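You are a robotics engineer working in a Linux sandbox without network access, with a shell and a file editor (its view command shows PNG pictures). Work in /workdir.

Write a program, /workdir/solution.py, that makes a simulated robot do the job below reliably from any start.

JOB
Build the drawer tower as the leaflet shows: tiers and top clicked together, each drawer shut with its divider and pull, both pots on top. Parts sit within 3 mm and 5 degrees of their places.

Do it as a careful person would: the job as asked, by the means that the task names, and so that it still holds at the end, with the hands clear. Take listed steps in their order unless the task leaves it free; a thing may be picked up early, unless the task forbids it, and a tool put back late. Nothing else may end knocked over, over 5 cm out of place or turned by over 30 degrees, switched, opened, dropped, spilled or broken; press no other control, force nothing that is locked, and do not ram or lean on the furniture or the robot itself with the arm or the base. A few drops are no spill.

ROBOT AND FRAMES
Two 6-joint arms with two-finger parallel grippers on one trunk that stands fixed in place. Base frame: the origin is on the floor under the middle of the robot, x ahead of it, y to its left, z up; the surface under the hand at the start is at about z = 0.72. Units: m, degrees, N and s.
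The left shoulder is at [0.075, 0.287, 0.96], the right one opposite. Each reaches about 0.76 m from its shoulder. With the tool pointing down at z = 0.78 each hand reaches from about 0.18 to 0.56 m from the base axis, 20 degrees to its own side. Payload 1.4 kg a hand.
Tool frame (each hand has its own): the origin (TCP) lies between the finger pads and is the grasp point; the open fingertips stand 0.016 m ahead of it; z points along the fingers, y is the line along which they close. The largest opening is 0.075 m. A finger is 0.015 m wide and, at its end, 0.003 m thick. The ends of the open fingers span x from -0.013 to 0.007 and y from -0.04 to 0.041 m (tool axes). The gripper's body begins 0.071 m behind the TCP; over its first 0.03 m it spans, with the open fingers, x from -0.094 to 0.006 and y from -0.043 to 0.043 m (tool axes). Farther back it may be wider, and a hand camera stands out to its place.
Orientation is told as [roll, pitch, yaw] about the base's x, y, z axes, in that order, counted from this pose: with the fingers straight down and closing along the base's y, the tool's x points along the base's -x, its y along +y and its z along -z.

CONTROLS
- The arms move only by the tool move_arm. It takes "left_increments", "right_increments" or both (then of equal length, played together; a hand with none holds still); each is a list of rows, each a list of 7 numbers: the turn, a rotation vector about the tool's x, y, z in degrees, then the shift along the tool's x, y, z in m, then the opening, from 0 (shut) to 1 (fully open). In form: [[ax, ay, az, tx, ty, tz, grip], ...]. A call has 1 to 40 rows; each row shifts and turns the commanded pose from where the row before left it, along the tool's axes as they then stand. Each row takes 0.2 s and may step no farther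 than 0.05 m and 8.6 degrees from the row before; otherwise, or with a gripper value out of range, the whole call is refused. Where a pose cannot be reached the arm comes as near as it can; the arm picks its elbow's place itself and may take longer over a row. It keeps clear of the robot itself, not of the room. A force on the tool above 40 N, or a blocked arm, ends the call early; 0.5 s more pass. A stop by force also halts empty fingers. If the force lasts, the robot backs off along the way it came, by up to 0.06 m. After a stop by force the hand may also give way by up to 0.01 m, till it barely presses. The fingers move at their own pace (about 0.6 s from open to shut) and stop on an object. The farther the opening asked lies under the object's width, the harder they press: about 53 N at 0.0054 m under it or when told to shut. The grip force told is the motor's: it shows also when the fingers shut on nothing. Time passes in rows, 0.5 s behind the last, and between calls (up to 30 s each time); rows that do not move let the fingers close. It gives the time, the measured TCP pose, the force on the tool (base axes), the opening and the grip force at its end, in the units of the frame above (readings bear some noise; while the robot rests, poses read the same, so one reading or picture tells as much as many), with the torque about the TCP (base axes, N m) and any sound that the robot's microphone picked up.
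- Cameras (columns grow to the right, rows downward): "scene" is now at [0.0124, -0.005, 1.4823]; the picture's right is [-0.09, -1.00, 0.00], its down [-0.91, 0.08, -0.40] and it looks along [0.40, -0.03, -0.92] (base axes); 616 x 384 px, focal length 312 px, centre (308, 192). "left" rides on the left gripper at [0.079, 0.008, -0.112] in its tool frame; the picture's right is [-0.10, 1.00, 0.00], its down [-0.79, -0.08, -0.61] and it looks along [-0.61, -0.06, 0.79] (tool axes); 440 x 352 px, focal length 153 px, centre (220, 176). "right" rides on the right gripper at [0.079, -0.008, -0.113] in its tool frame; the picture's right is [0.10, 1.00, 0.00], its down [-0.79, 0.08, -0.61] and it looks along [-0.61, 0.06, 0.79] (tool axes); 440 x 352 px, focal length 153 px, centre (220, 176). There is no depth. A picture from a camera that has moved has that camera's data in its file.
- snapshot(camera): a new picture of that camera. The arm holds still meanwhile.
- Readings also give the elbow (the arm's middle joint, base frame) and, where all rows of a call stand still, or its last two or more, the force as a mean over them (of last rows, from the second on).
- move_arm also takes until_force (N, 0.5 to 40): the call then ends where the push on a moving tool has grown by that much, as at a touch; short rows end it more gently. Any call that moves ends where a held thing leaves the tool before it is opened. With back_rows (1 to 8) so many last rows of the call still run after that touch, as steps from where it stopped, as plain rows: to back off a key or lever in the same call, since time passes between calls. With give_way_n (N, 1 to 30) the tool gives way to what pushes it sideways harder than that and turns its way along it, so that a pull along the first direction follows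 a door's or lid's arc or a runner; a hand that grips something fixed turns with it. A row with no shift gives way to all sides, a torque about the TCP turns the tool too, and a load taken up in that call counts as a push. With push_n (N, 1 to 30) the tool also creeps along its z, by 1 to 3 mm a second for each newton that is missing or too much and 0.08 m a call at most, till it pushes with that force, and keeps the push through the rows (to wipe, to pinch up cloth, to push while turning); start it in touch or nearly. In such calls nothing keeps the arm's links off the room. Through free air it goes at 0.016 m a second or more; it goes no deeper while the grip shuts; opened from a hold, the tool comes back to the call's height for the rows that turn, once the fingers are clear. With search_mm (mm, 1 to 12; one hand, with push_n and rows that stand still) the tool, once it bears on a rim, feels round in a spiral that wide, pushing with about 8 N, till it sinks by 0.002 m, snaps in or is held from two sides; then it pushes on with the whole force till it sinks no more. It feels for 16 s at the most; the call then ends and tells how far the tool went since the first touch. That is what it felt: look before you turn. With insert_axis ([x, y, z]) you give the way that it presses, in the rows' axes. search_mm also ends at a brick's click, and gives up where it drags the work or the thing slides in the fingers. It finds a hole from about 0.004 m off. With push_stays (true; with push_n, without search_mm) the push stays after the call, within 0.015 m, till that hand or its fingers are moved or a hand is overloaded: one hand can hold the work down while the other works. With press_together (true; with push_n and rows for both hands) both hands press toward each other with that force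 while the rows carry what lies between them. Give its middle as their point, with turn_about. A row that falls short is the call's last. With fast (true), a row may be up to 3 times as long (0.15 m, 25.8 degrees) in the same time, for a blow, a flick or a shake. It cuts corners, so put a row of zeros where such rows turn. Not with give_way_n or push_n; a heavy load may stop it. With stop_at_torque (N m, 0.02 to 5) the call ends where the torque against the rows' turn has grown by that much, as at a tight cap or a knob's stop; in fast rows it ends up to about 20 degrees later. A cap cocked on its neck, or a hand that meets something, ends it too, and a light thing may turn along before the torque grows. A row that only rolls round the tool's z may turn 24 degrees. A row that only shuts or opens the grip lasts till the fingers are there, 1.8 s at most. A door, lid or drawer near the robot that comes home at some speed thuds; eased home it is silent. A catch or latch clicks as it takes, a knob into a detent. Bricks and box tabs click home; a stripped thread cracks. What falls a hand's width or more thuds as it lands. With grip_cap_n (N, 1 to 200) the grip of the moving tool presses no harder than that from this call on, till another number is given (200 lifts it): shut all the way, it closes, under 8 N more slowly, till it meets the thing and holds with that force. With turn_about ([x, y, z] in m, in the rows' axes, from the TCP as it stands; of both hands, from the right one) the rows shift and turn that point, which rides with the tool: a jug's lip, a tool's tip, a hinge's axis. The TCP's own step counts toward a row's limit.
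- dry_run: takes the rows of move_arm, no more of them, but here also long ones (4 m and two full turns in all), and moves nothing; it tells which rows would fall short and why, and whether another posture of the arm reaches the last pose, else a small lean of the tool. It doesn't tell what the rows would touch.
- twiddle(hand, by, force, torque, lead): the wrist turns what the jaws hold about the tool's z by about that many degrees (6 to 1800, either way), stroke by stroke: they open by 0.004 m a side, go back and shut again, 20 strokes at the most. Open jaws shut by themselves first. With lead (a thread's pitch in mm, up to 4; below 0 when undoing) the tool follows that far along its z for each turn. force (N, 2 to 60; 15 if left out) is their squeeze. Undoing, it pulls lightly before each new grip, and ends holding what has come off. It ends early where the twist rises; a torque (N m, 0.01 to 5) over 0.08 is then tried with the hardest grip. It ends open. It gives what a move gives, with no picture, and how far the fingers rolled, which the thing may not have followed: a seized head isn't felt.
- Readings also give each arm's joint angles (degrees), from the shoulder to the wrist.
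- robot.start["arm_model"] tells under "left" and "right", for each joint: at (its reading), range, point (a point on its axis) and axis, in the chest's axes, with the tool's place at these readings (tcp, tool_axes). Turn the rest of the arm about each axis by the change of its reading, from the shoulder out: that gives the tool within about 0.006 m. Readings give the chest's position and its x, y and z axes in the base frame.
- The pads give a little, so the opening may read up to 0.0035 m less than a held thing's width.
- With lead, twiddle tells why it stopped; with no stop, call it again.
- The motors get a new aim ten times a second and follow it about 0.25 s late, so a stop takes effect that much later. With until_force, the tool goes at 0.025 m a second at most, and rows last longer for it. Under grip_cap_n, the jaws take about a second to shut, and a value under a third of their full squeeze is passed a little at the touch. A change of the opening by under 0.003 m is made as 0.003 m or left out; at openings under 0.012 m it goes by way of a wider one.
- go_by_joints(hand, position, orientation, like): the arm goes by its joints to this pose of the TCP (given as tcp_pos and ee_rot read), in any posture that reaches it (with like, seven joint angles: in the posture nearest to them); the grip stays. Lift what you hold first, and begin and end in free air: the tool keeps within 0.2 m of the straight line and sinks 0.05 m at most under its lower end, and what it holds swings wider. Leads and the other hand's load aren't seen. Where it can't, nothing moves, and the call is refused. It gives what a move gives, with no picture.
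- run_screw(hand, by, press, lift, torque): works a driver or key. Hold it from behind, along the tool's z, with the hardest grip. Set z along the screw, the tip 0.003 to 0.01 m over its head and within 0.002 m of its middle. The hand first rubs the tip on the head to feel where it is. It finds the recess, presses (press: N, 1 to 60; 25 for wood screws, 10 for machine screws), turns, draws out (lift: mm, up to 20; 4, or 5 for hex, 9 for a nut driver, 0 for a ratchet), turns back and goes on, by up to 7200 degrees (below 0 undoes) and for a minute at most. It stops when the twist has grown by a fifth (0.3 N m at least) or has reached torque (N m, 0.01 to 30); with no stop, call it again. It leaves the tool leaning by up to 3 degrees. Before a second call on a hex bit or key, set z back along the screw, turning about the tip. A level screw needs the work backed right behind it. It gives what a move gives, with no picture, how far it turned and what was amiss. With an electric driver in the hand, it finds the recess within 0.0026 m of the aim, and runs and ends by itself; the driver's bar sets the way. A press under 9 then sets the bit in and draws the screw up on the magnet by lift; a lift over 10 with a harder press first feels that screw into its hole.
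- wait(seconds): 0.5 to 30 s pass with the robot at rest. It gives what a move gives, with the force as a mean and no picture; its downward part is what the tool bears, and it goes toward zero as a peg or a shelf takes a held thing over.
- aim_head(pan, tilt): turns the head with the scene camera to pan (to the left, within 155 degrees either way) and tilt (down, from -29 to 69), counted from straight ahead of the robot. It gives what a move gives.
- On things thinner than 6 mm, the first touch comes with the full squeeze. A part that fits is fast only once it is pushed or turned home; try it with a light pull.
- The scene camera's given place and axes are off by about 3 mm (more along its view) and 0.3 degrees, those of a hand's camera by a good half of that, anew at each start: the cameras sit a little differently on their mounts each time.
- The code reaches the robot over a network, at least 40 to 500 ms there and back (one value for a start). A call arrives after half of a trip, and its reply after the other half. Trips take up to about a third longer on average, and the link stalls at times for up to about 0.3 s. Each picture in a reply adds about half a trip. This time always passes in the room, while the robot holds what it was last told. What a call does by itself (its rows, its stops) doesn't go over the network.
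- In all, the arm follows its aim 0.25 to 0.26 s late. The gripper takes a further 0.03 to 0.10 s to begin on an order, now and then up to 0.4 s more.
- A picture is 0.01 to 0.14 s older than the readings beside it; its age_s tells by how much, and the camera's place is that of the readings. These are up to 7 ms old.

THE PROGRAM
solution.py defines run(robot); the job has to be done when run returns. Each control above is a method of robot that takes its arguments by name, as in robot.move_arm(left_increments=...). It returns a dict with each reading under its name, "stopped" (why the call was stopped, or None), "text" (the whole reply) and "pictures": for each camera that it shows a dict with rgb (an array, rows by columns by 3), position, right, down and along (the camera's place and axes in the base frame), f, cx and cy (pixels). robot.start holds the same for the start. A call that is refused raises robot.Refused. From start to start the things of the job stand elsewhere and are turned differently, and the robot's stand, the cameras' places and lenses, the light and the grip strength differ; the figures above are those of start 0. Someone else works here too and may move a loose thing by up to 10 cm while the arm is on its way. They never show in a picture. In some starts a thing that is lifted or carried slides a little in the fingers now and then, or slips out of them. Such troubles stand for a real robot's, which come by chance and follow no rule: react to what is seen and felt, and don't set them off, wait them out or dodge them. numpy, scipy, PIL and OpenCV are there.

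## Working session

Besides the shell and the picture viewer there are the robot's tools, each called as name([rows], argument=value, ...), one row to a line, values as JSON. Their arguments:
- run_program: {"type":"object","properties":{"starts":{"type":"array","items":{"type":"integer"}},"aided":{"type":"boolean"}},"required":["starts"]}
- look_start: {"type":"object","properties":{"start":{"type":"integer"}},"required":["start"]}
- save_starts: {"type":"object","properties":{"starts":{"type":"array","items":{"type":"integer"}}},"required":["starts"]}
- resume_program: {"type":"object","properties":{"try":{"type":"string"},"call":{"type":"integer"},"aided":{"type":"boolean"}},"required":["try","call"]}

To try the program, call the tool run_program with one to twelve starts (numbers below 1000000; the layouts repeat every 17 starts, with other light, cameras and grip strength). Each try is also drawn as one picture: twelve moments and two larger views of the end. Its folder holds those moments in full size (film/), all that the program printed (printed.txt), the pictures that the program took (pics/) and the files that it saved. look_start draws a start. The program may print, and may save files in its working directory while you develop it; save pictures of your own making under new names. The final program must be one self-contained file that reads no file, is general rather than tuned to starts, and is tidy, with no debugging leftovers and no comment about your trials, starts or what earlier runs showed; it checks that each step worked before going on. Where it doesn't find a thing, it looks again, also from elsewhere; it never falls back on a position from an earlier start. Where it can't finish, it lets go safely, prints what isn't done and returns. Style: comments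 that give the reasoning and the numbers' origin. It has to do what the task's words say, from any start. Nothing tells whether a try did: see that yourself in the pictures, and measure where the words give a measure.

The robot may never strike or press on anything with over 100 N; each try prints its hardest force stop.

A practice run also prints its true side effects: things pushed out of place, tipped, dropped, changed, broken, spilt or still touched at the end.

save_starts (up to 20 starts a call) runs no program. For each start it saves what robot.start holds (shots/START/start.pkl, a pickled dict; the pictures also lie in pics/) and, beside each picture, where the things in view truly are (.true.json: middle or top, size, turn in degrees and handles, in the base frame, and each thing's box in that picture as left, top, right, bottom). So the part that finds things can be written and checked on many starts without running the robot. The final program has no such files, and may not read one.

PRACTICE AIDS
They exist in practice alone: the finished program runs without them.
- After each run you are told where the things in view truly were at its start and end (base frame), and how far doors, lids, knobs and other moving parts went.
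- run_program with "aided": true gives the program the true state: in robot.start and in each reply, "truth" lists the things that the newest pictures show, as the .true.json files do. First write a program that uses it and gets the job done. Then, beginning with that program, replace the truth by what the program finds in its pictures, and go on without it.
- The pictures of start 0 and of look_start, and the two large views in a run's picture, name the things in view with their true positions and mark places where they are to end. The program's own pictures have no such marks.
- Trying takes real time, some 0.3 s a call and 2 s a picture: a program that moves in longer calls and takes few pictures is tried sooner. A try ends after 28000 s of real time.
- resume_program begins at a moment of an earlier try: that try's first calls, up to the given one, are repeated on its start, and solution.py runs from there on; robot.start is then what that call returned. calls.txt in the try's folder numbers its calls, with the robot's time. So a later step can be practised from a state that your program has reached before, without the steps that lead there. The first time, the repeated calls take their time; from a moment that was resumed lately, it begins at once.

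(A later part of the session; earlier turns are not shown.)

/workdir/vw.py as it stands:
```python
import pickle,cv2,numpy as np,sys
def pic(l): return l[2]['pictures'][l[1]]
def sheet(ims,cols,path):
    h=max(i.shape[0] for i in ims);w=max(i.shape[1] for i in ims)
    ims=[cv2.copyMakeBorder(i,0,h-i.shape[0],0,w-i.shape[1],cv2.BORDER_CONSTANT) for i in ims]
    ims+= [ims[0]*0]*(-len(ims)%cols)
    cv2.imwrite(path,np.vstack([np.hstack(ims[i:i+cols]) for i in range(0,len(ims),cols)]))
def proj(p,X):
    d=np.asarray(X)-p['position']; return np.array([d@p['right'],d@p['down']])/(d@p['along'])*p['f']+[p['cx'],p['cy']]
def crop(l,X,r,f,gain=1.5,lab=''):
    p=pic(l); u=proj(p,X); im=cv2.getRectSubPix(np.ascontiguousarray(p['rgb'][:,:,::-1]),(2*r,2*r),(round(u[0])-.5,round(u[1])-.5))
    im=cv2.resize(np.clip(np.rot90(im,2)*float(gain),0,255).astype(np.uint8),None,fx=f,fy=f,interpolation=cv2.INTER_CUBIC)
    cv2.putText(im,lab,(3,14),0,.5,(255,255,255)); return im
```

View /workdir/runs/062_start427/film.png

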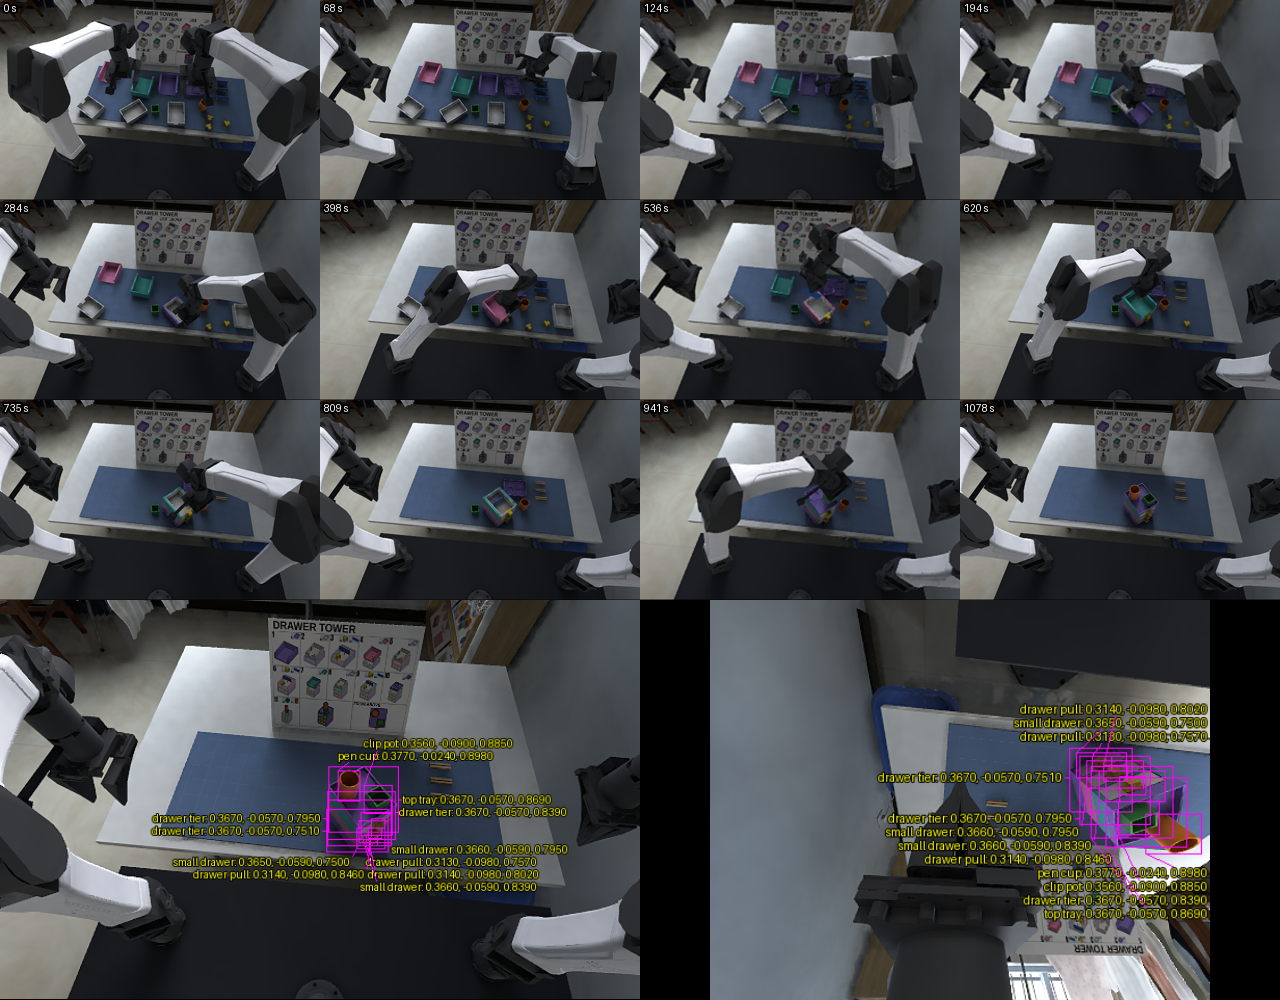

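```bash
cd /workdir; cat t24.out | tail -40 | cut -c1-200; ls runs/062_start429
```

```text
0/0 ok 59s dra:Rv pot:Lv pur:Lv | dra:Rv pul:Rv dra:Lv
1/0 ok 57s dra:Rv pot:Rv pur:Lv | pul:R~0,-14v dra:Lv
2/0 ok 55s dra:Rv tra:Rv pur:Lv | dra:Lv
3/0 ok 103s dra:Rv pot:Lv pur:Rv | dra:Lv dra:Lv
4/0 ok 242s dra:Rv pul:Lv pur:Lv |
5/0 ok 239s dra:Rv pur:Lv | dra:Rv
6/0 ok 141s dra:Rv pur:Rv | pot:L~0,14
7/0 ok 143s dra:Rv pur:Lv | dra:Lv dra:Lv pul:R~0,14v
8/0 ok 120s dra:Rv pot:Rv pur:Rv |
9/0 ok 111s dra:Rv pur:Lv | dra:Lv
10/0 ok 108s dra:Rv pot:Lv pur:Lv |
11/0 ok 97s dra:Rv pur:Lv | dra:Lv
12/0 ok 94s dra:Rv pul:Rv pur:Lv | dra:Lv
13/0 ok 104s dra:Rv pot:Rv pur:Rv | dra:Lv
14/0 ok 116s dra:Rv pul:Lv tra:Rv pur:Lv |
15/0 ok 83s dra:Rv pot:Rv pur:Rv | div:R~14,0 tra:Rv
16/0 ok 139s dra:Rv cup:Rv tra:Rv pul:Rv pur:Lv | dra:Lv pul:Rv dra:Lv
0/1 ok 128s dra:Rv pot:Lv pur:Rv | pul:Rv dra:Lv
1/1 ok 112s dra:Rv pur:Lv | dra:Lv dra:Lv pul:R~0,14v
2/1 ok 98s dra:Rv pur:Lv |
3/1 ok 87s dra:Lv pot:Rv pur:Lv |
4/1 ok 92s dra:Lv tra:Rv pul:Rv pur:Lv |
5/1 ok 172s dra:Rv pur:Lv | dra:Lv dra:Lv pul:Rv
6/1 ok 189s dra:Rv pot:Lv pur:Lv | dra:Lv pul:Rv
7/1 ok 116s dra:Rv pur:Lv | dra:Lv dra:Lv pul:Rv
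8/1 ok 89s dra:Lv dra:Rv pot:Rv pur:Rv |
9/1 ok 57s dra:Rv tra:Rv pur:Lv |
10/1 ok 68s dra:Rv pot:Lv pur:Lv | pul:Rv dra:Lv
11/1 ok 66s dra:Rv pur:Lv | dra:Lv tra:Rv
12/1 ok 69s dra:Rv pur:Rv | dra:Lv
13/1 ok 59s dra:Rv pot:Rv pur:Rv | dra:Lv
14/1 ok 62s dra:Rv pul:Rv pul:Lv pur:Lv |
15/1 ok 46s dra:Rv pot:Lv pur:Rv | tea:Lv div:R~14,0
16/1 ok 60s dra:Rv pur:Lv | cup:Rv pul:Rv tra:Lv
calls.txt
film
film.png
pics
printed.txt
solution.py
```

```bash
cd /workdir; head -c 1500 runs/062_start429/calls.txt; echo; grep -n -i -E 'go_by_joints|stop|short|reach' runs/062_start429/calls.txt | cut -c1-200 | head -30; cat runs/062_start429/printed.txt
```

```text
1 2.0 s move_arm
2 3.9 s move_arm
3 4.2 s snapshot
4 29.2 s move_arm
5 29.6 s snapshot
6 37.0 s move_arm
7 37.3 s snapshot
8 45.8 s move_arm
9 46.2 s snapshot
10 51.4 s move_arm
11 55.6 s move_arm
12 56.0 s snapshot
13 64.4 s move_arm
14 64.7 s snapshot
15 68.5 s move_arm
16 68.9 s snapshot
17 69.6 s snapshot
18 72.8 s move_arm
19 73.2 s snapshot
20 76.6 s move_arm
21 77.0 s snapshot
22 79.9 s move_arm
23 80.2 s snapshot
24 85.3 s move_arm
25 85.6 s snapshot
26 87.2 s move_arm
27 87.5 s snapshot
28 90.2 s move_arm
29 91.5 s move_arm
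30 92.5 s move_arm
31 93.8 s move_arm
32 95.4 s move_arm
33 101.8 s move_arm
34 102.1 s snapshot
35 103.8 s move_arm
36 104.2 s snapshot
37 105.7 s move_arm
38 106.7 s move_arm
39 107.1 s snapshot
40 108.5 s move_arm
41 110.4 s move_arm
42 110.8 s snapshot
43 118.6 s move_arm
44 123.1 s move_arm
45 123.5 s snapshot
46 124.9 s move_arm
47 125.3 s snapshot
48 127.4 s move_arm
49 128.4 s move_arm
50 130.1 s move_arm
51 131.6 s move_arm
52 134.3 s move_arm
53 134.7 s snapshot
54 136.1 s move_arm
55 136.4 s snapshot
56 138.0 s move_arm
57 139.2 s move_arm
58 139.6 s snapshot
59 141.2 s move_arm
60 142.8 s move_arm
61 143.1 s snapshot
62 147.4 s move_arm
63 147.7 s snapshot
64 149.1 s move_arm
65 149.4 s snapshot
66 152.4 s move_arm
67 153.4 s move_arm
68 154.5 s move_arm
69 155.8 s move_arm
70 157.4 s move_arm
71 162.5 s move_arm
72 162.9 s snapshot
73 164.3 s move_arm
74 164.7 s snapshot
75 166.5 s move_arm
76 167.6 s move_arm
77 167.9 s snapshot
78 1
385:385 731.7 s go_by_joints
394:394 749.0 s go_by_joints
412:412 796.8 s go_by_joints
Setback: a straight move fell short
Setback: a straight move fell short
The drawer tower is built.
```

View /workdir/runs/062_start429/film.png

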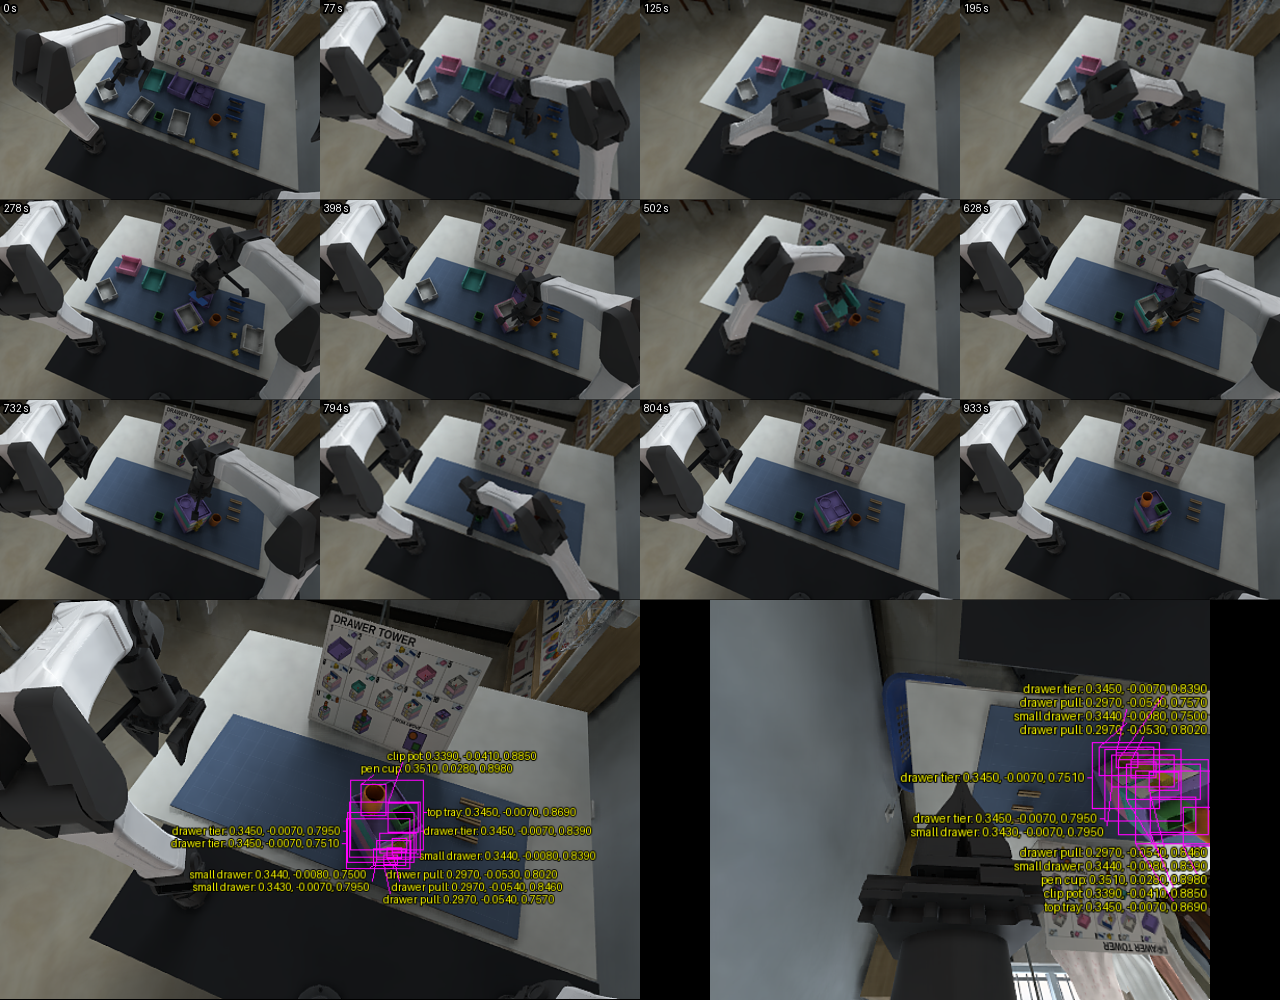

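```bash
cd /workdir; sed -n 384,425p runs/062_start429/calls.txt | tr '\n' ';'; cat fp.py; ls runs/062_start429/pics | awk -F_ '$1>=385 && $1<=425' | tr '\n' ' '
```

```text
384 730.7 s move_arm;385 731.7 s go_by_joints;386 732.0 s snapshot;387 738.6 s move_arm;388 741.5 s move_arm;389 741.9 s snapshot;390 743.2 s move_arm;391 743.5 s snapshot;392 745.8 s move_arm;393 747.9 s move_arm;394 749.0 s go_by_joints;395 751.9 s move_arm;396 752.2 s snapshot;397 752.9 s snapshot;398 753.4 s snapshot;399 758.1 s move_arm;400 758.4 s snapshot;401 764.7 s move_arm;402 765.1 s snapshot;403 771.5 s move_arm;404 771.8 s snapshot;405 783.4 s move_arm;406 788.8 s move_arm;407 789.1 s snapshot;408 791.0 s move_arm;409 791.3 s snapshot;410 793.5 s move_arm;411 795.8 s move_arm;412 796.8 s go_by_joints;413 802.6 s move_arm;414 803.0 s snapshot;415 803.7 s snapshot;416 804.3 s snapshot;417 808.7 s move_arm;418 809.0 s snapshot;419 815.4 s move_arm;420 815.9 s snapshot;421 822.2 s move_arm;422 822.6 s snapshot;423 833.3 s move_arm;424 833.6 s snapshot;425 835.8 s move_arm;# fp.py RUN:start call,call.. [cols] [scale]: the pictures of a final run, by call number
import sys,glob,cv2,re
from vw import sheet
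r,s=sys.argv[1].split(':'); d='runs/%03d_start%s'%(int(r),s)
calls=[int(l.split()[0]) for l in open(d+'/calls.txt') if 'snapshot' in l]
pics=sorted((p for p in glob.glob(d+'/pics/*.png') if '/000_' not in p),key=lambda p:int(re.search(r'/(\d+)_[a-z]+.png',p)[1]))
assert len(pics)==len(calls),(len(pics),len(calls))
ims=[]; sc=float(sys.argv[4]) if len(sys.argv)>4 else 1
for n in map(int,sys.argv[2].split(',')):
    p=pics[calls.index(n)]; im=cv2.imread(p); im=im if 'scene' in p else im[::-1,::-1].copy()
    im=cv2.convertScaleAbs(cv2.resize(im,None,fx=sc,fy=sc,interpolation=cv2.INTER_CUBIC),alpha=1.5); cv2.putText(im,str(n),(3,14),0,.5,(0,255,255)); ims.append(im)
sheet(ims,int(sys.argv[3]) if len(sys.argv)>3 else 2,'v/a.png')
387_right.json 387_right.png 390_right.json 390_right.png 391_scene.json 391_scene.png 393_right.json 393_right.png 395_right.json 395_right.png 402_right.json 402_right.png 405_right.json 405_right.png 408_right.json 408_right.png 412_right.json 412_right.png 414_right.json 414_right.png 422_scene.json 422_scene.png 425_left.json 425_left.png 
```

```bash
cd /workdir; python3 fp.py 429:429 1 2>/dev/null; python3 fp.py 62:429 389,391,400,402,407,409,424 4 0.8; ls runs/062_start429/pics | tail -80 | head -50 | tr '\n' ' '
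```

```text
391_scene.json 391_scene.png 393_right.json 393_right.png 395_right.json 395_right.png 402_right.json 402_right.png 405_right.json 405_right.png 408_right.json 408_right.png 412_right.json 412_right.png 414_right.json 414_right.png 422_scene.json 422_scene.png 425_left.json 425_left.png 427_left.json 427_left.png 432_scene.json 432_scene.png 433_scene.json 433_scene.png 434_scene.json 434_scene.png 436_left.json 436_left.png 438_left.json 438_left.png 440_left.json 440_left.png 443_right.json 443_right.png 445_right.json 445_right.png 451_scene.json 451_scene.png 452_scene.json 452_scene.png 453_scene.json 453_scene.png 455_left.json 455_left.png 457_left.json 457_left.png 459_left.json 459_left.png 
```

View /workdir/v/a.png

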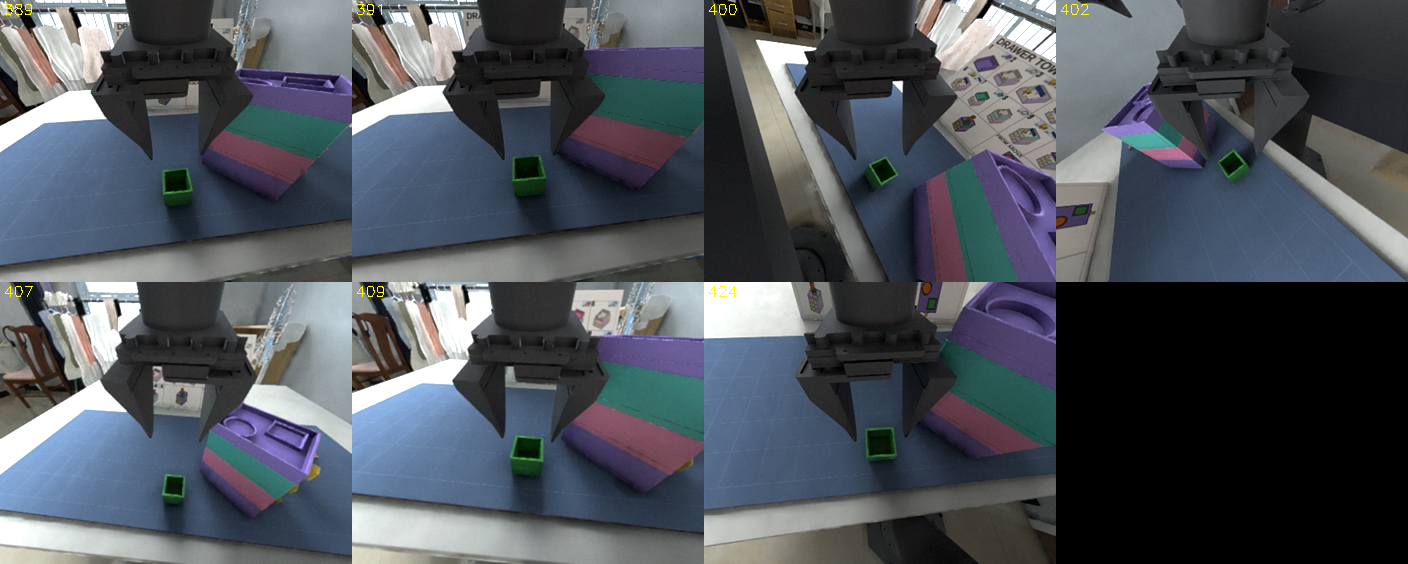

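run_program(starts=[432,433,434,435,436,437,438,439,440,441,442,443])

```text
start 432: the program ran to its end; ended at 776 s after 440 calls; force stops 0; side effects: none; picture: runs/063_start432/film.png
truly, at the start (base frame, m): drawer tier middle [0.43, 0.02, 0.751], turned -90.0 degrees; drawer pull middle [0.322, -0.204, 0.736], turned 60.0 degrees; small drawer middle [0.275, 0.2, 0.743], turned -94.0 degrees; drawer divider middle [0.485, -0.28, 0.741], turned -90.0 degrees; drawer pull middle [0.292, -0.256, 0.736], turned -81.0 degrees; small drawer middle [0.271, -0.016, 0.743], turned 34.0 degrees; drawer divider middle [0.433, -0.28, 0.741], turned -90.0 degrees; drawer divider middle [0.381, -0.28, 0.741], turned -90.0 degrees; drawer pull middle [0.186, -0.317, 0.736], turned -33.0 degrees; small drawer middle [0.222, 0.399, 0.743], turned -4.0 degrees; pen cup middle [0.215, -0.197, 0.756], turned 2.0 degrees; clip pot middle [0.257, 0.106, 0.743], turned -82.0 degrees; drawer tier middle [0.453, 0.426, 0.751], turned 103.0 degrees; drawer tier middle [0.468, 0.179, 0.751], turned -109.0 degrees; top tray middle [0.463, -0.112, 0.736], turned 98.0 degrees; work board middle [0.36, 0.02, 0.727], turned -90.0 degrees
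truly, at the end (base frame, m): drawer tier middle [0.349, -0.027, 0.751], turned -45.0 degrees; drawer pull middle [0.302, -0.074, 0.757], turned -45.0 degrees; small drawer middle [0.348, -0.028, 0.75], turned -45.0 degrees; drawer pull middle [0.302, -0.074, 0.802], turned -45.0 degrees; small drawer middle [0.349, -0.028, 0.795], turned -45.0 degrees; drawer pull middle [0.303, -0.074, 0.846], turned -45.0 degrees; small drawer middle [0.349, -0.028, 0.839], turned -45.0 degrees; pen cup middle [0.355, 0.007, 0.898], turned -43.0 degrees; clip pot middle [0.344, -0.061, 0.885], turned -45.0 degrees; drawer tier middle [0.349, -0.027, 0.795], turned -45.0 degrees; drawer tier middle [0.349, -0.027, 0.839], turned -45.0 degrees; top tray middle [0.349, -0.027, 0.869], turned -45.0 degrees
The drawer tower is built.

start 433: the program ran to its end; ended at 723 s after 420 calls; force stops 0; side effects: none; picture: runs/063_start433/film.png
truly, at the start (base frame, m): drawer tier middle [0.535, -0.092, 0.751], turned 95.0 degrees; drawer pull middle [0.298, -0.208, 0.736], turned 115.0 degrees; small drawer middle [0.325, 0.1, 0.743], turned -94.0 degrees; drawer divider middle [0.535, -0.38, 0.741], turned -90.0 degrees; drawer pull middle [0.3, -0.382, 0.736], turned 63.0 degrees; small drawer middle [0.296, -0.044, 0.743], turned -1.0 degrees; drawer divider middle [0.483, -0.38, 0.741], turned -90.0 degrees; drawer divider middle [0.431, -0.38, 0.741], turned -90.0 degrees; drawer pull middle [0.291, -0.284, 0.736], turned 38.0 degrees; small drawer middle [0.349, 0.287, 0.743], turned 56.0 degrees; pen cup middle [0.389, -0.244, 0.756], turned -2.0 degrees; clip pot middle [0.408, -0.025, 0.743], turned -64.0 degrees; drawer tier middle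 [0.519, 0.324, 0.751], turned 139.0 degrees; drawer tier middle [0.509, 0.129, 0.751], turned 161.0 degrees; top tray middle [0.54, -0.24, 0.736], turned -15.0 degrees; work board middle [0.41, -0.08, 0.727], turned -90.0 degrees
truly, at the end (base frame, m): drawer tier middle [0.347, -0.047, 0.751], turned -46.0 degrees; drawer pull middle [0.299, -0.094, 0.757], turned -46.0 degrees; small drawer middle [0.346, -0.049, 0.75], turned -46.0 degrees; drawer pull middle [0.299, -0.094, 0.846], turned -46.0 degrees; small drawer middle [0.346, -0.049, 0.839], turned -46.0 degrees; drawer pull middle [0.3, -0.094, 0.802], turned -46.0 degrees; small drawer middle [0.347, -0.049, 0.795], turned -46.0 degrees; pen cup middle [0.354, -0.013, 0.898], turned -3.0 degrees; clip pot middle [0.342, -0.081, 0.885], turned -136.0 degrees; drawer tier middle [0.347, -0.047, 0.795], turned -46.0 degrees; drawer tier middle [0.347, -0.047, 0.839], turned -46.0 degrees; top tray middle [0.347, -0.047, 0.869], turned -46.0 degrees
The drawer tower is built.

start 434: the program ran to its end; ended at 773 s after 442 calls; force stops 0; side effects: none; picture: runs/063_start434/film.png
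truly, at the start (base frame, m): drawer tier middle [0.596, 0.001, 0.751], turned -107.0 degrees; drawer pull middle [0.32, -0.155, 0.736], turned -6.0 degrees; small drawer middle [0.375, 0.2, 0.743], turned -94.0 degrees; drawer divider middle [0.585, -0.28, 0.741], turned -90.0 degrees; drawer pull middle [0.298, -0.25, 0.736], turned 124.0 degrees; small drawer middle [0.403, -0.066, 0.743], turned -89.0 degrees; drawer divider middle [0.533, -0.28, 0.741], turned -90.0 degrees; drawer divider middle [0.481, -0.28, 0.741], turned -90.0 degrees; drawer pull middle [0.345, -0.283, 0.736], turned 105.0 degrees; small drawer middle [0.405, 0.395, 0.743], turned -138.0 degrees; pen cup middle [0.434, -0.178, 0.756], turned -3.0 degrees; clip pot middle [0.456, 0.073, 0.743], turned -111.0 degrees; drawer tier middle [0.569, 0.362, 0.751], turned -88.0 degrees; drawer tier middle [0.52, 0.186, 0.751], turned 82.0 degrees; top tray middle [0.545, -0.14, 0.736], turned -94.0 degrees; work board middle [0.46, 0.02, 0.727], turned -90.0 degrees
truly, at the end (base frame, m): drawer tier middle [0.366, -0.024, 0.751], turned -46.0 degrees; drawer pull middle [0.317, -0.07, 0.757], turned -47.0 degrees; small drawer middle [0.365, -0.025, 0.75], turned -47.0 degrees; drawer pull middle [0.317, -0.069, 0.802], turned -46.0 degrees; small drawer middle [0.364, -0.025, 0.795], turned -46.0 degrees; drawer pull middle [0.317, -0.069, 0.846], turned -46.0 degrees; small drawer middle [0.364, -0.024, 0.839], turned -46.0 degrees; pen cup middle [0.372, 0.01, 0.898], turned -4.0 degrees; clip pot middle [0.359, -0.058, 0.885], turned -136.0 degrees; drawer tier middle [0.366, -0.024, 0.795], turned -46.0 degrees; drawer tier middle [0.366, -0.024, 0.839], turned -46.0 degrees;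 top tray middle [0.366, -0.024, 0.869], turned -46.0 degrees
Setback: a straight move fell short
The drawer tower is built.

start 435: the program ran to its end; ended at 773 s after 439 calls; force stops 0; side effects: none; picture: runs/063_start435/film.png
truly, at the start (base frame, m): drawer tier middle [0.482, 0.001, 0.751], turned -90.0 degrees; drawer pull middle [0.34, -0.219, 0.736], turned -117.0 degrees; small drawer middle [0.307, 0.148, 0.743], turned 4.0 degrees; drawer divider middle [0.537, -0.299, 0.741], turned -90.0 degrees; drawer pull middle [0.372, -0.168, 0.736], turned 23.0 degrees; small drawer middle [0.337, -0.056, 0.743], turned -89.0 degrees; drawer divider middle [0.485, -0.299, 0.741], turned -90.0 degrees; drawer divider middle [0.433, -0.299, 0.741], turned -90.0 degrees; drawer pull middle [0.274, -0.347, 0.736], turned -132.0 degrees; small drawer middle [0.318, 0.376, 0.743], turned 78.0 degrees; pen cup middle [0.276, -0.199, 0.756], turned -115.0 degrees; clip pot middle [0.322, 0.028, 0.743], turned -86.0 degrees; drawer tier middle [0.561, 0.362, 0.751], turned 161.0 degrees; drawer tier middle [0.498, 0.156, 0.751], turned -86.0 degrees; top tray middle [0.507, -0.18, 0.736], turned -94.0 degrees; work board middle [0.412, 0.001, 0.727], turned -90.0 degrees
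truly, at the end (base frame, m): drawer tier middle [0.34, -0.023, 0.751], turned -45.0 degrees; drawer pull middle [0.294, -0.071, 0.802], turned -45.0 degrees; small drawer middle [0.339, -0.024, 0.75], turned -45.0 degrees; drawer pull middle [0.293, -0.07, 0.757], turned -45.0 degrees; small drawer middle [0.34, -0.024, 0.795], turned -45.0 degrees; drawer pull middle [0.294, -0.071, 0.846], turned -45.0 degrees; small drawer middle [0.339, -0.024, 0.839], turned -45.0 degrees; pen cup middle [0.346, 0.011, 0.898], turned -159.0 degrees; clip pot middle [0.335, -0.057, 0.885], turned -134.0 degrees; drawer tier middle [0.34, -0.023, 0.795], turned -45.0 degrees; drawer tier middle [0.34, -0.023, 0.839], turned -45.0 degrees; top tray middle [0.34, -0.023, 0.869], turned -44.0 degrees
The drawer tower is built.

start 436: the program ran to its end; ended at 836 s after 447 calls; force stops 0; side effects: none; picture: runs/063_start436/film.png
truly, at the start (base frame, m): drawer tier middle [0.518, 0.03, 0.751], turned -91.0 degrees; drawer pull middle [0.329, -0.319, 0.736], turned -27.0 degrees; small drawer middle [0.367, 0.232, 0.743], turned -172.0 degrees; drawer divider middle [0.57, -0.27, 0.741], turned -91.0 degrees; drawer pull middle [0.424, -0.258, 0.736], turned -111.0 degrees; small drawer middle [0.343, -0.023, 0.743], turned -87.0 degrees; drawer divider middle [0.518, -0.27, 0.741], turned -91.0 degrees; drawer divider middle [0.466, -0.269, 0.741], turned -91.0 degrees; drawer pull middle [0.29, -0.206, 0.736], turned -8.0 degrees; small drawer middle [0.377, 0.382, 0.743], turned -24.0 degrees; pen cup middle [0.326, -0.15, 0.756], turned -145.0 degrees; clip pot middle [0.361, 0.13, 0.743], turned 80.0 degrees; drawer tier middle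 [0.632, 0.357, 0.751], turned -40.0 degrees; drawer tier middle [0.544, 0.176, 0.751], turned -37.0 degrees; top tray middle [0.515, -0.124, 0.736], turned 146.0 degrees; work board middle [0.448, 0.031, 0.727], turned -91.0 degrees
truly, at the end (base frame, m): drawer tier middle [0.358, -0.014, 0.751], turned -46.0 degrees; drawer pull middle [0.31, -0.06, 0.846], turned -46.0 degrees; small drawer middle [0.356, -0.015, 0.75], turned -47.0 degrees; drawer pull middle [0.309, -0.059, 0.802], turned -46.0 degrees; small drawer middle [0.356, -0.014, 0.795], turned -46.0 degrees; drawer pull middle [0.309, -0.06, 0.757], turned -47.0 degrees; small drawer middle [0.357, -0.015, 0.839], turned -46.0 degrees; pen cup middle [0.365, 0.021, 0.898], turned 80.0 degrees; clip pot middle [0.352, -0.047, 0.885], turned 44.0 degrees; drawer tier middle [0.358, -0.014, 0.795], turned -46.0 degrees; drawer tier middle [0.358, -0.014, 0.839], turned -46.0 degrees; top tray middle [0.358, -0.014, 0.869], turned -46.0 degrees
Setback: the top tray has slipped out
The drawer tower is built.

start 437: the program ran to its end; ended at 762 s after 430 calls; force stops 0; side effects: none; picture: runs/063_start437/film.png
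truly, at the start (base frame, m): drawer tier middle [0.455, 0.008, 0.751], turned 73.0 degrees; drawer pull middle [0.267, -0.221, 0.736], turned 92.0 degrees; small drawer middle [0.335, 0.225, 0.743], turned 40.0 degrees; drawer divider middle [0.54, -0.273, 0.741], turned -89.0 degrees; drawer pull middle [0.339, -0.327, 0.736], turned 151.0 degrees; small drawer middle [0.305, -0.033, 0.743], turned -85.0 degrees; drawer divider middle [0.488, -0.274, 0.741], turned -89.0 degrees; drawer divider middle [0.436, -0.275, 0.741], turned -89.0 degrees; drawer pull middle [0.305, -0.142, 0.736], turned 39.0 degrees; small drawer middle [0.307, 0.379, 0.743], turned 166.0 degrees; pen cup middle [0.38, -0.137, 0.756], turned -139.0 degrees; clip pot middle [0.316, 0.096, 0.743], turned -124.0 degrees; drawer tier middle [0.526, 0.328, 0.751], turned 163.0 degrees; drawer tier middle [0.491, 0.181, 0.751], turned -85.0 degrees; top tray middle [0.514, -0.16, 0.736], turned 94.0 degrees; work board middle [0.409, 0.024, 0.727], turned -89.0 degrees
truly, at the end (base frame, m): drawer tier middle [0.339, -0.016, 0.751], turned -45.0 degrees; drawer pull middle [0.291, -0.063, 0.802], turned -45.0 degrees; small drawer middle [0.338, -0.017, 0.795], turned -45.0 degrees; drawer pull middle [0.291, -0.062, 0.846], turned -45.0 degrees; small drawer middle [0.337, -0.017, 0.75], turned -45.0 degrees; drawer pull middle [0.291, -0.062, 0.757], turned -45.0 degrees; small drawer middle [0.337, -0.017, 0.839], turned -45.0 degrees; pen cup middle [0.345, 0.018, 0.898], turned 173.0 degrees; clip pot middle [0.334, -0.05, 0.885], turned -135.0 degrees; drawer tier middle [0.339, -0.016, 0.795], turned -45.0 degrees; drawer tier middle [0.339, -0.016, 0.839], turned -45.0 degrees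; top tray middle [0.339, -0.016, 0.869], turned -45.0 degrees
The drawer tower is built.

start 438: the program ran to its end; ended at 706 s after 437 calls; force stops 0; side effects: none; picture: runs/063_start438/film.png
truly, at the start (base frame, m): drawer tier middle [0.469, -0.072, 0.751], turned -90.0 degrees; drawer pull middle [0.274, -0.203, 0.736], turned 42.0 degrees; small drawer middle [0.305, 0.135, 0.743], turned 60.0 degrees; drawer divider middle [0.524, -0.372, 0.741], turned -90.0 degrees; drawer pull middle [0.253, -0.277, 0.736], turned -69.0 degrees; small drawer middle [0.313, -0.121, 0.743], turned 92.0 degrees; drawer divider middle [0.472, -0.372, 0.741], turned -90.0 degrees; drawer divider middle [0.42, -0.371, 0.741], turned -90.0 degrees; drawer pull middle [0.361, -0.332, 0.736], turned 134.0 degrees; small drawer middle [0.31, 0.288, 0.743], turned 125.0 degrees; pen cup middle [0.346, -0.22, 0.756], turned 127.0 degrees; clip pot middle [0.301, -0.033, 0.743], turned -98.0 degrees; drawer tier middle [0.463, 0.342, 0.751], turned 176.0 degrees; drawer tier middle [0.514, 0.076, 0.751], turned 48.0 degrees; top tray middle [0.54, -0.226, 0.736], turned -94.0 degrees; work board middle [0.399, -0.071, 0.727], turned -90.0 degrees
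truly, at the end (base frame, m): drawer tier middle [0.344, -0.021, 0.751], turned -46.0 degrees; drawer pull middle [0.295, -0.067, 0.757], turned -46.0 degrees; small drawer middle [0.343, -0.022, 0.75], turned -46.0 degrees; drawer pull middle [0.296, -0.067, 0.802], turned -46.0 degrees; small drawer middle [0.343, -0.022, 0.839], turned -46.0 degrees; drawer pull middle [0.296, -0.067, 0.846], turned -46.0 degrees; small drawer middle [0.343, -0.022, 0.795], turned -46.0 degrees; pen cup middle [0.351, 0.013, 0.898], turned -143.0 degrees; clip pot middle [0.337, -0.055, 0.885], turned -136.0 degrees; drawer tier middle [0.344, -0.021, 0.795], turned -46.0 degrees; drawer tier middle [0.344, -0.021, 0.839], turned -46.0 degrees; top tray middle [0.344, -0.021, 0.869], turned -46.0 degrees
The drawer tower is built.

start 439: the program ran to its end; ended at 710 s after 437 calls; force stops 0; side effects: none; picture: runs/063_start439/film.png
truly, at the start (base frame, m): drawer tier middle [0.486, 0.076, 0.751], turned -91.0 degrees; drawer pull middle [0.299, -0.144, 0.736], turned 5.0 degrees; small drawer middle [0.335, 0.26, 0.743], turned -95.0 degrees; drawer divider middle [0.534, -0.225, 0.741], turned -91.0 degrees; drawer pull middle [0.358, -0.213, 0.736], turned -6.0 degrees; small drawer middle [0.338, -0.033, 0.743], turned 23.0 degrees; drawer divider middle [0.482, -0.224, 0.741], turned -91.0 degrees; drawer divider middle [0.43, -0.223, 0.741], turned -91.0 degrees; drawer pull middle [0.241, -0.025, 0.736], turned 124.0 degrees; small drawer middle [0.322, 0.468, 0.743], turned -38.0 degrees; pen cup middle [0.269, -0.257, 0.756], turned 100.0 degrees; clip pot middle [0.334, 0.16, 0.743], turned -37.0 degrees; drawer tier middle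 [0.529, 0.4, 0.751], turned -62.0 degrees; drawer tier middle [0.53, 0.218, 0.751], turned 96.0 degrees; top tray middle [0.505, -0.072, 0.736], turned 95.0 degrees; work board middle [0.416, 0.078, 0.727], turned -91.0 degrees
truly, at the end (base frame, m): drawer tier middle [0.342, -0.017, 0.751], turned -46.0 degrees; drawer pull middle [0.294, -0.063, 0.757], turned -46.0 degrees; small drawer middle [0.341, -0.018, 0.75], turned -46.0 degrees; drawer pull middle [0.294, -0.063, 0.846], turned -46.0 degrees; small drawer middle [0.341, -0.018, 0.795], turned -46.0 degrees; drawer pull middle [0.295, -0.064, 0.802], turned -46.0 degrees; small drawer middle [0.34, -0.018, 0.839], turned -46.0 degrees; pen cup middle [0.348, 0.017, 0.898], turned 55.0 degrees; clip pot middle [0.336, -0.051, 0.885], turned -135.0 degrees; drawer tier middle [0.342, -0.017, 0.795], turned -46.0 degrees; drawer tier middle [0.342, -0.017, 0.839], turned -46.0 degrees; top tray middle [0.342, -0.017, 0.869], turned -45.0 degrees
The drawer tower is built.

start 440: the program ran to its end; ended at 843 s after 450 calls; force stops 0; side effects: none; picture: runs/063_start440/film.png
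truly, at the start (base frame, m): drawer tier middle [0.582, -0.079, 0.751], turned -90.0 degrees; drawer pull middle [0.462, -0.305, 0.736], turned -103.0 degrees; small drawer middle [0.386, 0.065, 0.743], turned 98.0 degrees; drawer divider middle [0.637, -0.378, 0.741], turned -90.0 degrees; drawer pull middle [0.359, -0.337, 0.736], turned 10.0 degrees; small drawer middle [0.421, -0.133, 0.743], turned 83.0 degrees; drawer divider middle [0.585, -0.379, 0.741], turned -90.0 degrees; drawer divider middle [0.533, -0.379, 0.741], turned -90.0 degrees; drawer pull middle [0.355, -0.383, 0.736], turned -113.0 degrees; small drawer middle [0.395, 0.205, 0.743], turned 8.0 degrees; pen cup middle [0.449, -0.233, 0.756], turned -5.0 degrees; clip pot middle [0.417, -0.024, 0.743], turned -78.0 degrees; drawer tier middle [0.582, 0.297, 0.751], turned -66.0 degrees; drawer tier middle [0.573, 0.047, 0.751], turned -98.0 degrees; top tray middle [0.577, -0.254, 0.736], turned 173.0 degrees; work board middle [0.512, -0.079, 0.727], turned -90.0 degrees
truly, at the end (base frame, m): drawer tier middle [0.422, -0.077, 0.751], turned -45.0 degrees; drawer pull middle [0.374, -0.124, 0.757], turned -45.0 degrees; small drawer middle [0.421, -0.078, 0.75], turned -45.0 degrees; drawer divider middle [0.431, -0.07, 0.84], turned -45.0 degrees; drawer pull middle [0.376, -0.125, 0.802], turned -45.0 degrees; small drawer middle [0.422, -0.079, 0.839], turned -45.0 degrees; drawer pull middle [0.376, -0.125, 0.846], turned -45.0 degrees; small drawer middle [0.422, -0.078, 0.795], turned -45.0 degrees; pen cup middle [0.428, -0.042, 0.898], turned -6.0 degrees; clip pot middle [0.417, -0.111, 0.885], turned -135.0 degrees; drawer tier middle [0.422, -0.077, 0.795], turned -45.0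 degrees; drawer tier middle [0.422, -0.077, 0.839], turned -45.0 degrees; top tray middle [0.422, -0.077, 0.869], turned -45.0 degrees
The drawer tower is built.

start 441: the program ran to its end; ended at 827 s after 505 calls; force stops 0; side effects: none; picture: runs/063_start441/film.png
truly, at the start (base frame, m): drawer tier middle [0.428, 0.101, 0.751], turned -89.0 degrees; drawer pull middle [0.189, -0.072, 0.736], turned 118.0 degrees; small drawer middle [0.271, 0.279, 0.743], turned -93.0 degrees; drawer divider middle [0.487, -0.199, 0.741], turned -89.0 degrees; drawer pull middle [0.295, -0.188, 0.736], turned 59.0 degrees; small drawer middle [0.293, 0.026, 0.743], turned -180.0 degrees; drawer divider middle [0.435, -0.199, 0.741], turned -89.0 degrees; drawer divider middle [0.383, -0.2, 0.741], turned -89.0 degrees; drawer pull middle [0.232, -0.193, 0.736], turned 163.0 degrees; small drawer middle [0.223, 0.395, 0.743], turned -97.0 degrees; pen cup middle [0.307, -0.112, 0.756], turned -103.0 degrees; clip pot middle [0.306, 0.141, 0.743], turned 140.0 degrees; drawer tier middle [0.465, 0.443, 0.751], turned -35.0 degrees; drawer tier middle [0.441, 0.256, 0.751], turned -85.0 degrees; top tray middle [0.493, -0.031, 0.736], turned -74.0 degrees; work board middle [0.358, 0.1, 0.727], turned -89.0 degrees
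truly, at the end (base frame, m): drawer tier middle [0.333, -0.021, 0.751], turned -45.0 degrees; drawer pull middle [0.285, -0.067, 0.757], turned -45.0 degrees; small drawer middle [0.332, -0.022, 0.795], turned -45.0 degrees; drawer pull middle [0.285, -0.067, 0.802], turned -45.0 degrees; small drawer middle [0.332, -0.022, 0.75], turned -45.0 degrees; drawer pull middle [0.286, -0.068, 0.846], turned -45.0 degrees; small drawer middle [0.332, -0.022, 0.839], turned -45.0 degrees; pen cup middle [0.339, 0.013, 0.898], turned -150.0 degrees; clip pot middle [0.328, -0.054, 0.885], turned 135.0 degrees; drawer tier middle [0.333, -0.021, 0.795], turned -45.0 degrees; drawer tier middle [0.333, -0.021, 0.839], turned -45.0 degrees; top tray middle [0.333, -0.021, 0.869], turned -45.0 degrees; work board middle [0.358, 0.1, 0.727], turned -89.0 degrees
The drawer tower is built.

start 442: the program ran to its end; ended at 846 s after 454 calls; force stops 0; side effects: none; picture: runs/063_start442/film.png
truly, at the start (base frame, m): drawer tier middle [0.399, -0.083, 0.751], turned -9.0 degrees; drawer pull middle [0.336, -0.334, 0.736], turned -94.0 degrees; small drawer middle [0.229, 0.146, 0.743], turned 134.0 degrees; drawer divider middle [0.48, -0.366, 0.741], turned -90.0 degrees; drawer pull middle [0.273, -0.417, 0.736], turned 90.0 degrees; small drawer middle [0.251, -0.12, 0.743], turned -86.0 degrees; drawer divider middle [0.428, -0.366, 0.741], turned -90.0 degrees; drawer divider middle [0.376, -0.366, 0.741], turned -90.0 degrees; drawer pull middle [0.208, -0.275, 0.736], turned 106.0 degrees; small drawer middle [0.246, 0.327, 0.743], turned -35.0 degrees; pen cup middle [0.204, -0.377, 0.756], turned -73.0 degrees; clip pot middle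 [0.286, -0.001, 0.743], turned 94.0 degrees; drawer tier middle [0.467, 0.332, 0.751], turned 136.0 degrees; drawer tier middle [0.479, 0.089, 0.751], turned -70.0 degrees; top tray middle [0.449, -0.24, 0.736], turned -74.0 degrees; work board middle [0.356, -0.066, 0.727], turned -90.0 degrees
truly, at the end (base frame, m): drawer tier middle [0.34, -0.023, 0.751], turned -45.0 degrees; drawer pull middle [0.293, -0.07, 0.802], turned -45.0 degrees; small drawer middle [0.339, -0.024, 0.795], turned -45.0 degrees; drawer pull middle [0.293, -0.07, 0.846], turned -45.0 degrees; small drawer middle [0.338, -0.024, 0.75], turned -45.0 degrees; drawer pull middle [0.292, -0.07, 0.757], turned -45.0 degrees; small drawer middle [0.339, -0.025, 0.839], turned -45.0 degrees; pen cup middle [0.346, 0.011, 0.898], turned 61.0 degrees; clip pot middle [0.334, -0.058, 0.885], turned 135.0 degrees; drawer tier middle [0.34, -0.023, 0.795], turned -45.0 degrees; drawer tier middle [0.34, -0.023, 0.839], turned -45.0 degrees; top tray middle [0.34, -0.023, 0.869], turned -45.0 degrees
The drawer tower is built.

start 443: the program ran to its end; ended at 809 s after 502 calls; force stops 0; side effects: none; picture: runs/063_start443/film.png
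truly, at the start (base frame, m): drawer tier middle [0.428, -0.024, 0.751], turned -89.0 degrees; drawer pull middle [0.296, -0.273, 0.736], turned 97.0 degrees; small drawer middle [0.311, 0.165, 0.743], turned 35.0 degrees; drawer divider middle [0.491, -0.323, 0.741], turned -89.0 degrees; drawer pull middle [0.199, -0.228, 0.736], turned -104.0 degrees; small drawer middle [0.255, -0.084, 0.743], turned -85.0 degrees; drawer divider middle [0.439, -0.324, 0.741], turned -89.0 degrees; drawer divider middle [0.387, -0.325, 0.741], turned -89.0 degrees; drawer pull middle [0.308, -0.373, 0.736], turned 168.0 degrees; small drawer middle [0.226, 0.316, 0.743], turned 169.0 degrees; pen cup middle [0.286, -0.184, 0.756], turned -69.0 degrees; clip pot middle [0.31, 0.048, 0.743], turned 12.0 degrees; drawer tier middle [0.466, 0.338, 0.751], turned 29.0 degrees; drawer tier middle [0.492, 0.112, 0.751], turned 84.0 degrees; top tray middle [0.486, -0.184, 0.736], turned 37.0 degrees; work board middle [0.358, -0.026, 0.727], turned -89.0 degrees
truly, at the end (base frame, m): drawer tier middle [0.338, -0.024, 0.751], turned -45.0 degrees; drawer pull middle [0.292, -0.071, 0.802], turned -45.0 degrees; small drawer middle [0.337, -0.025, 0.75], turned -45.0 degrees; drawer pull middle [0.291, -0.071, 0.757], turned -45.0 degrees; small drawer middle [0.338, -0.025, 0.839], turned -45.0 degrees; drawer pull middle [0.291, -0.071, 0.846], turned -45.0 degrees; small drawer middle [0.338, -0.025, 0.795], turned -45.0 degrees; pen cup middle [0.343, 0.011, 0.898], turned -114.0 degrees; clip pot middle [0.332, -0.057, 0.885], turned 135.0 degrees; drawer tier middle [0.338, -0.024, 0.795], turned -45.0 degrees; drawer tier middle [0.338, -0.024, 0.839], turned -45.0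 degrees; top tray middle [0.338, -0.024, 0.869], turned -45.0 degrees
The drawer tower is built.
```

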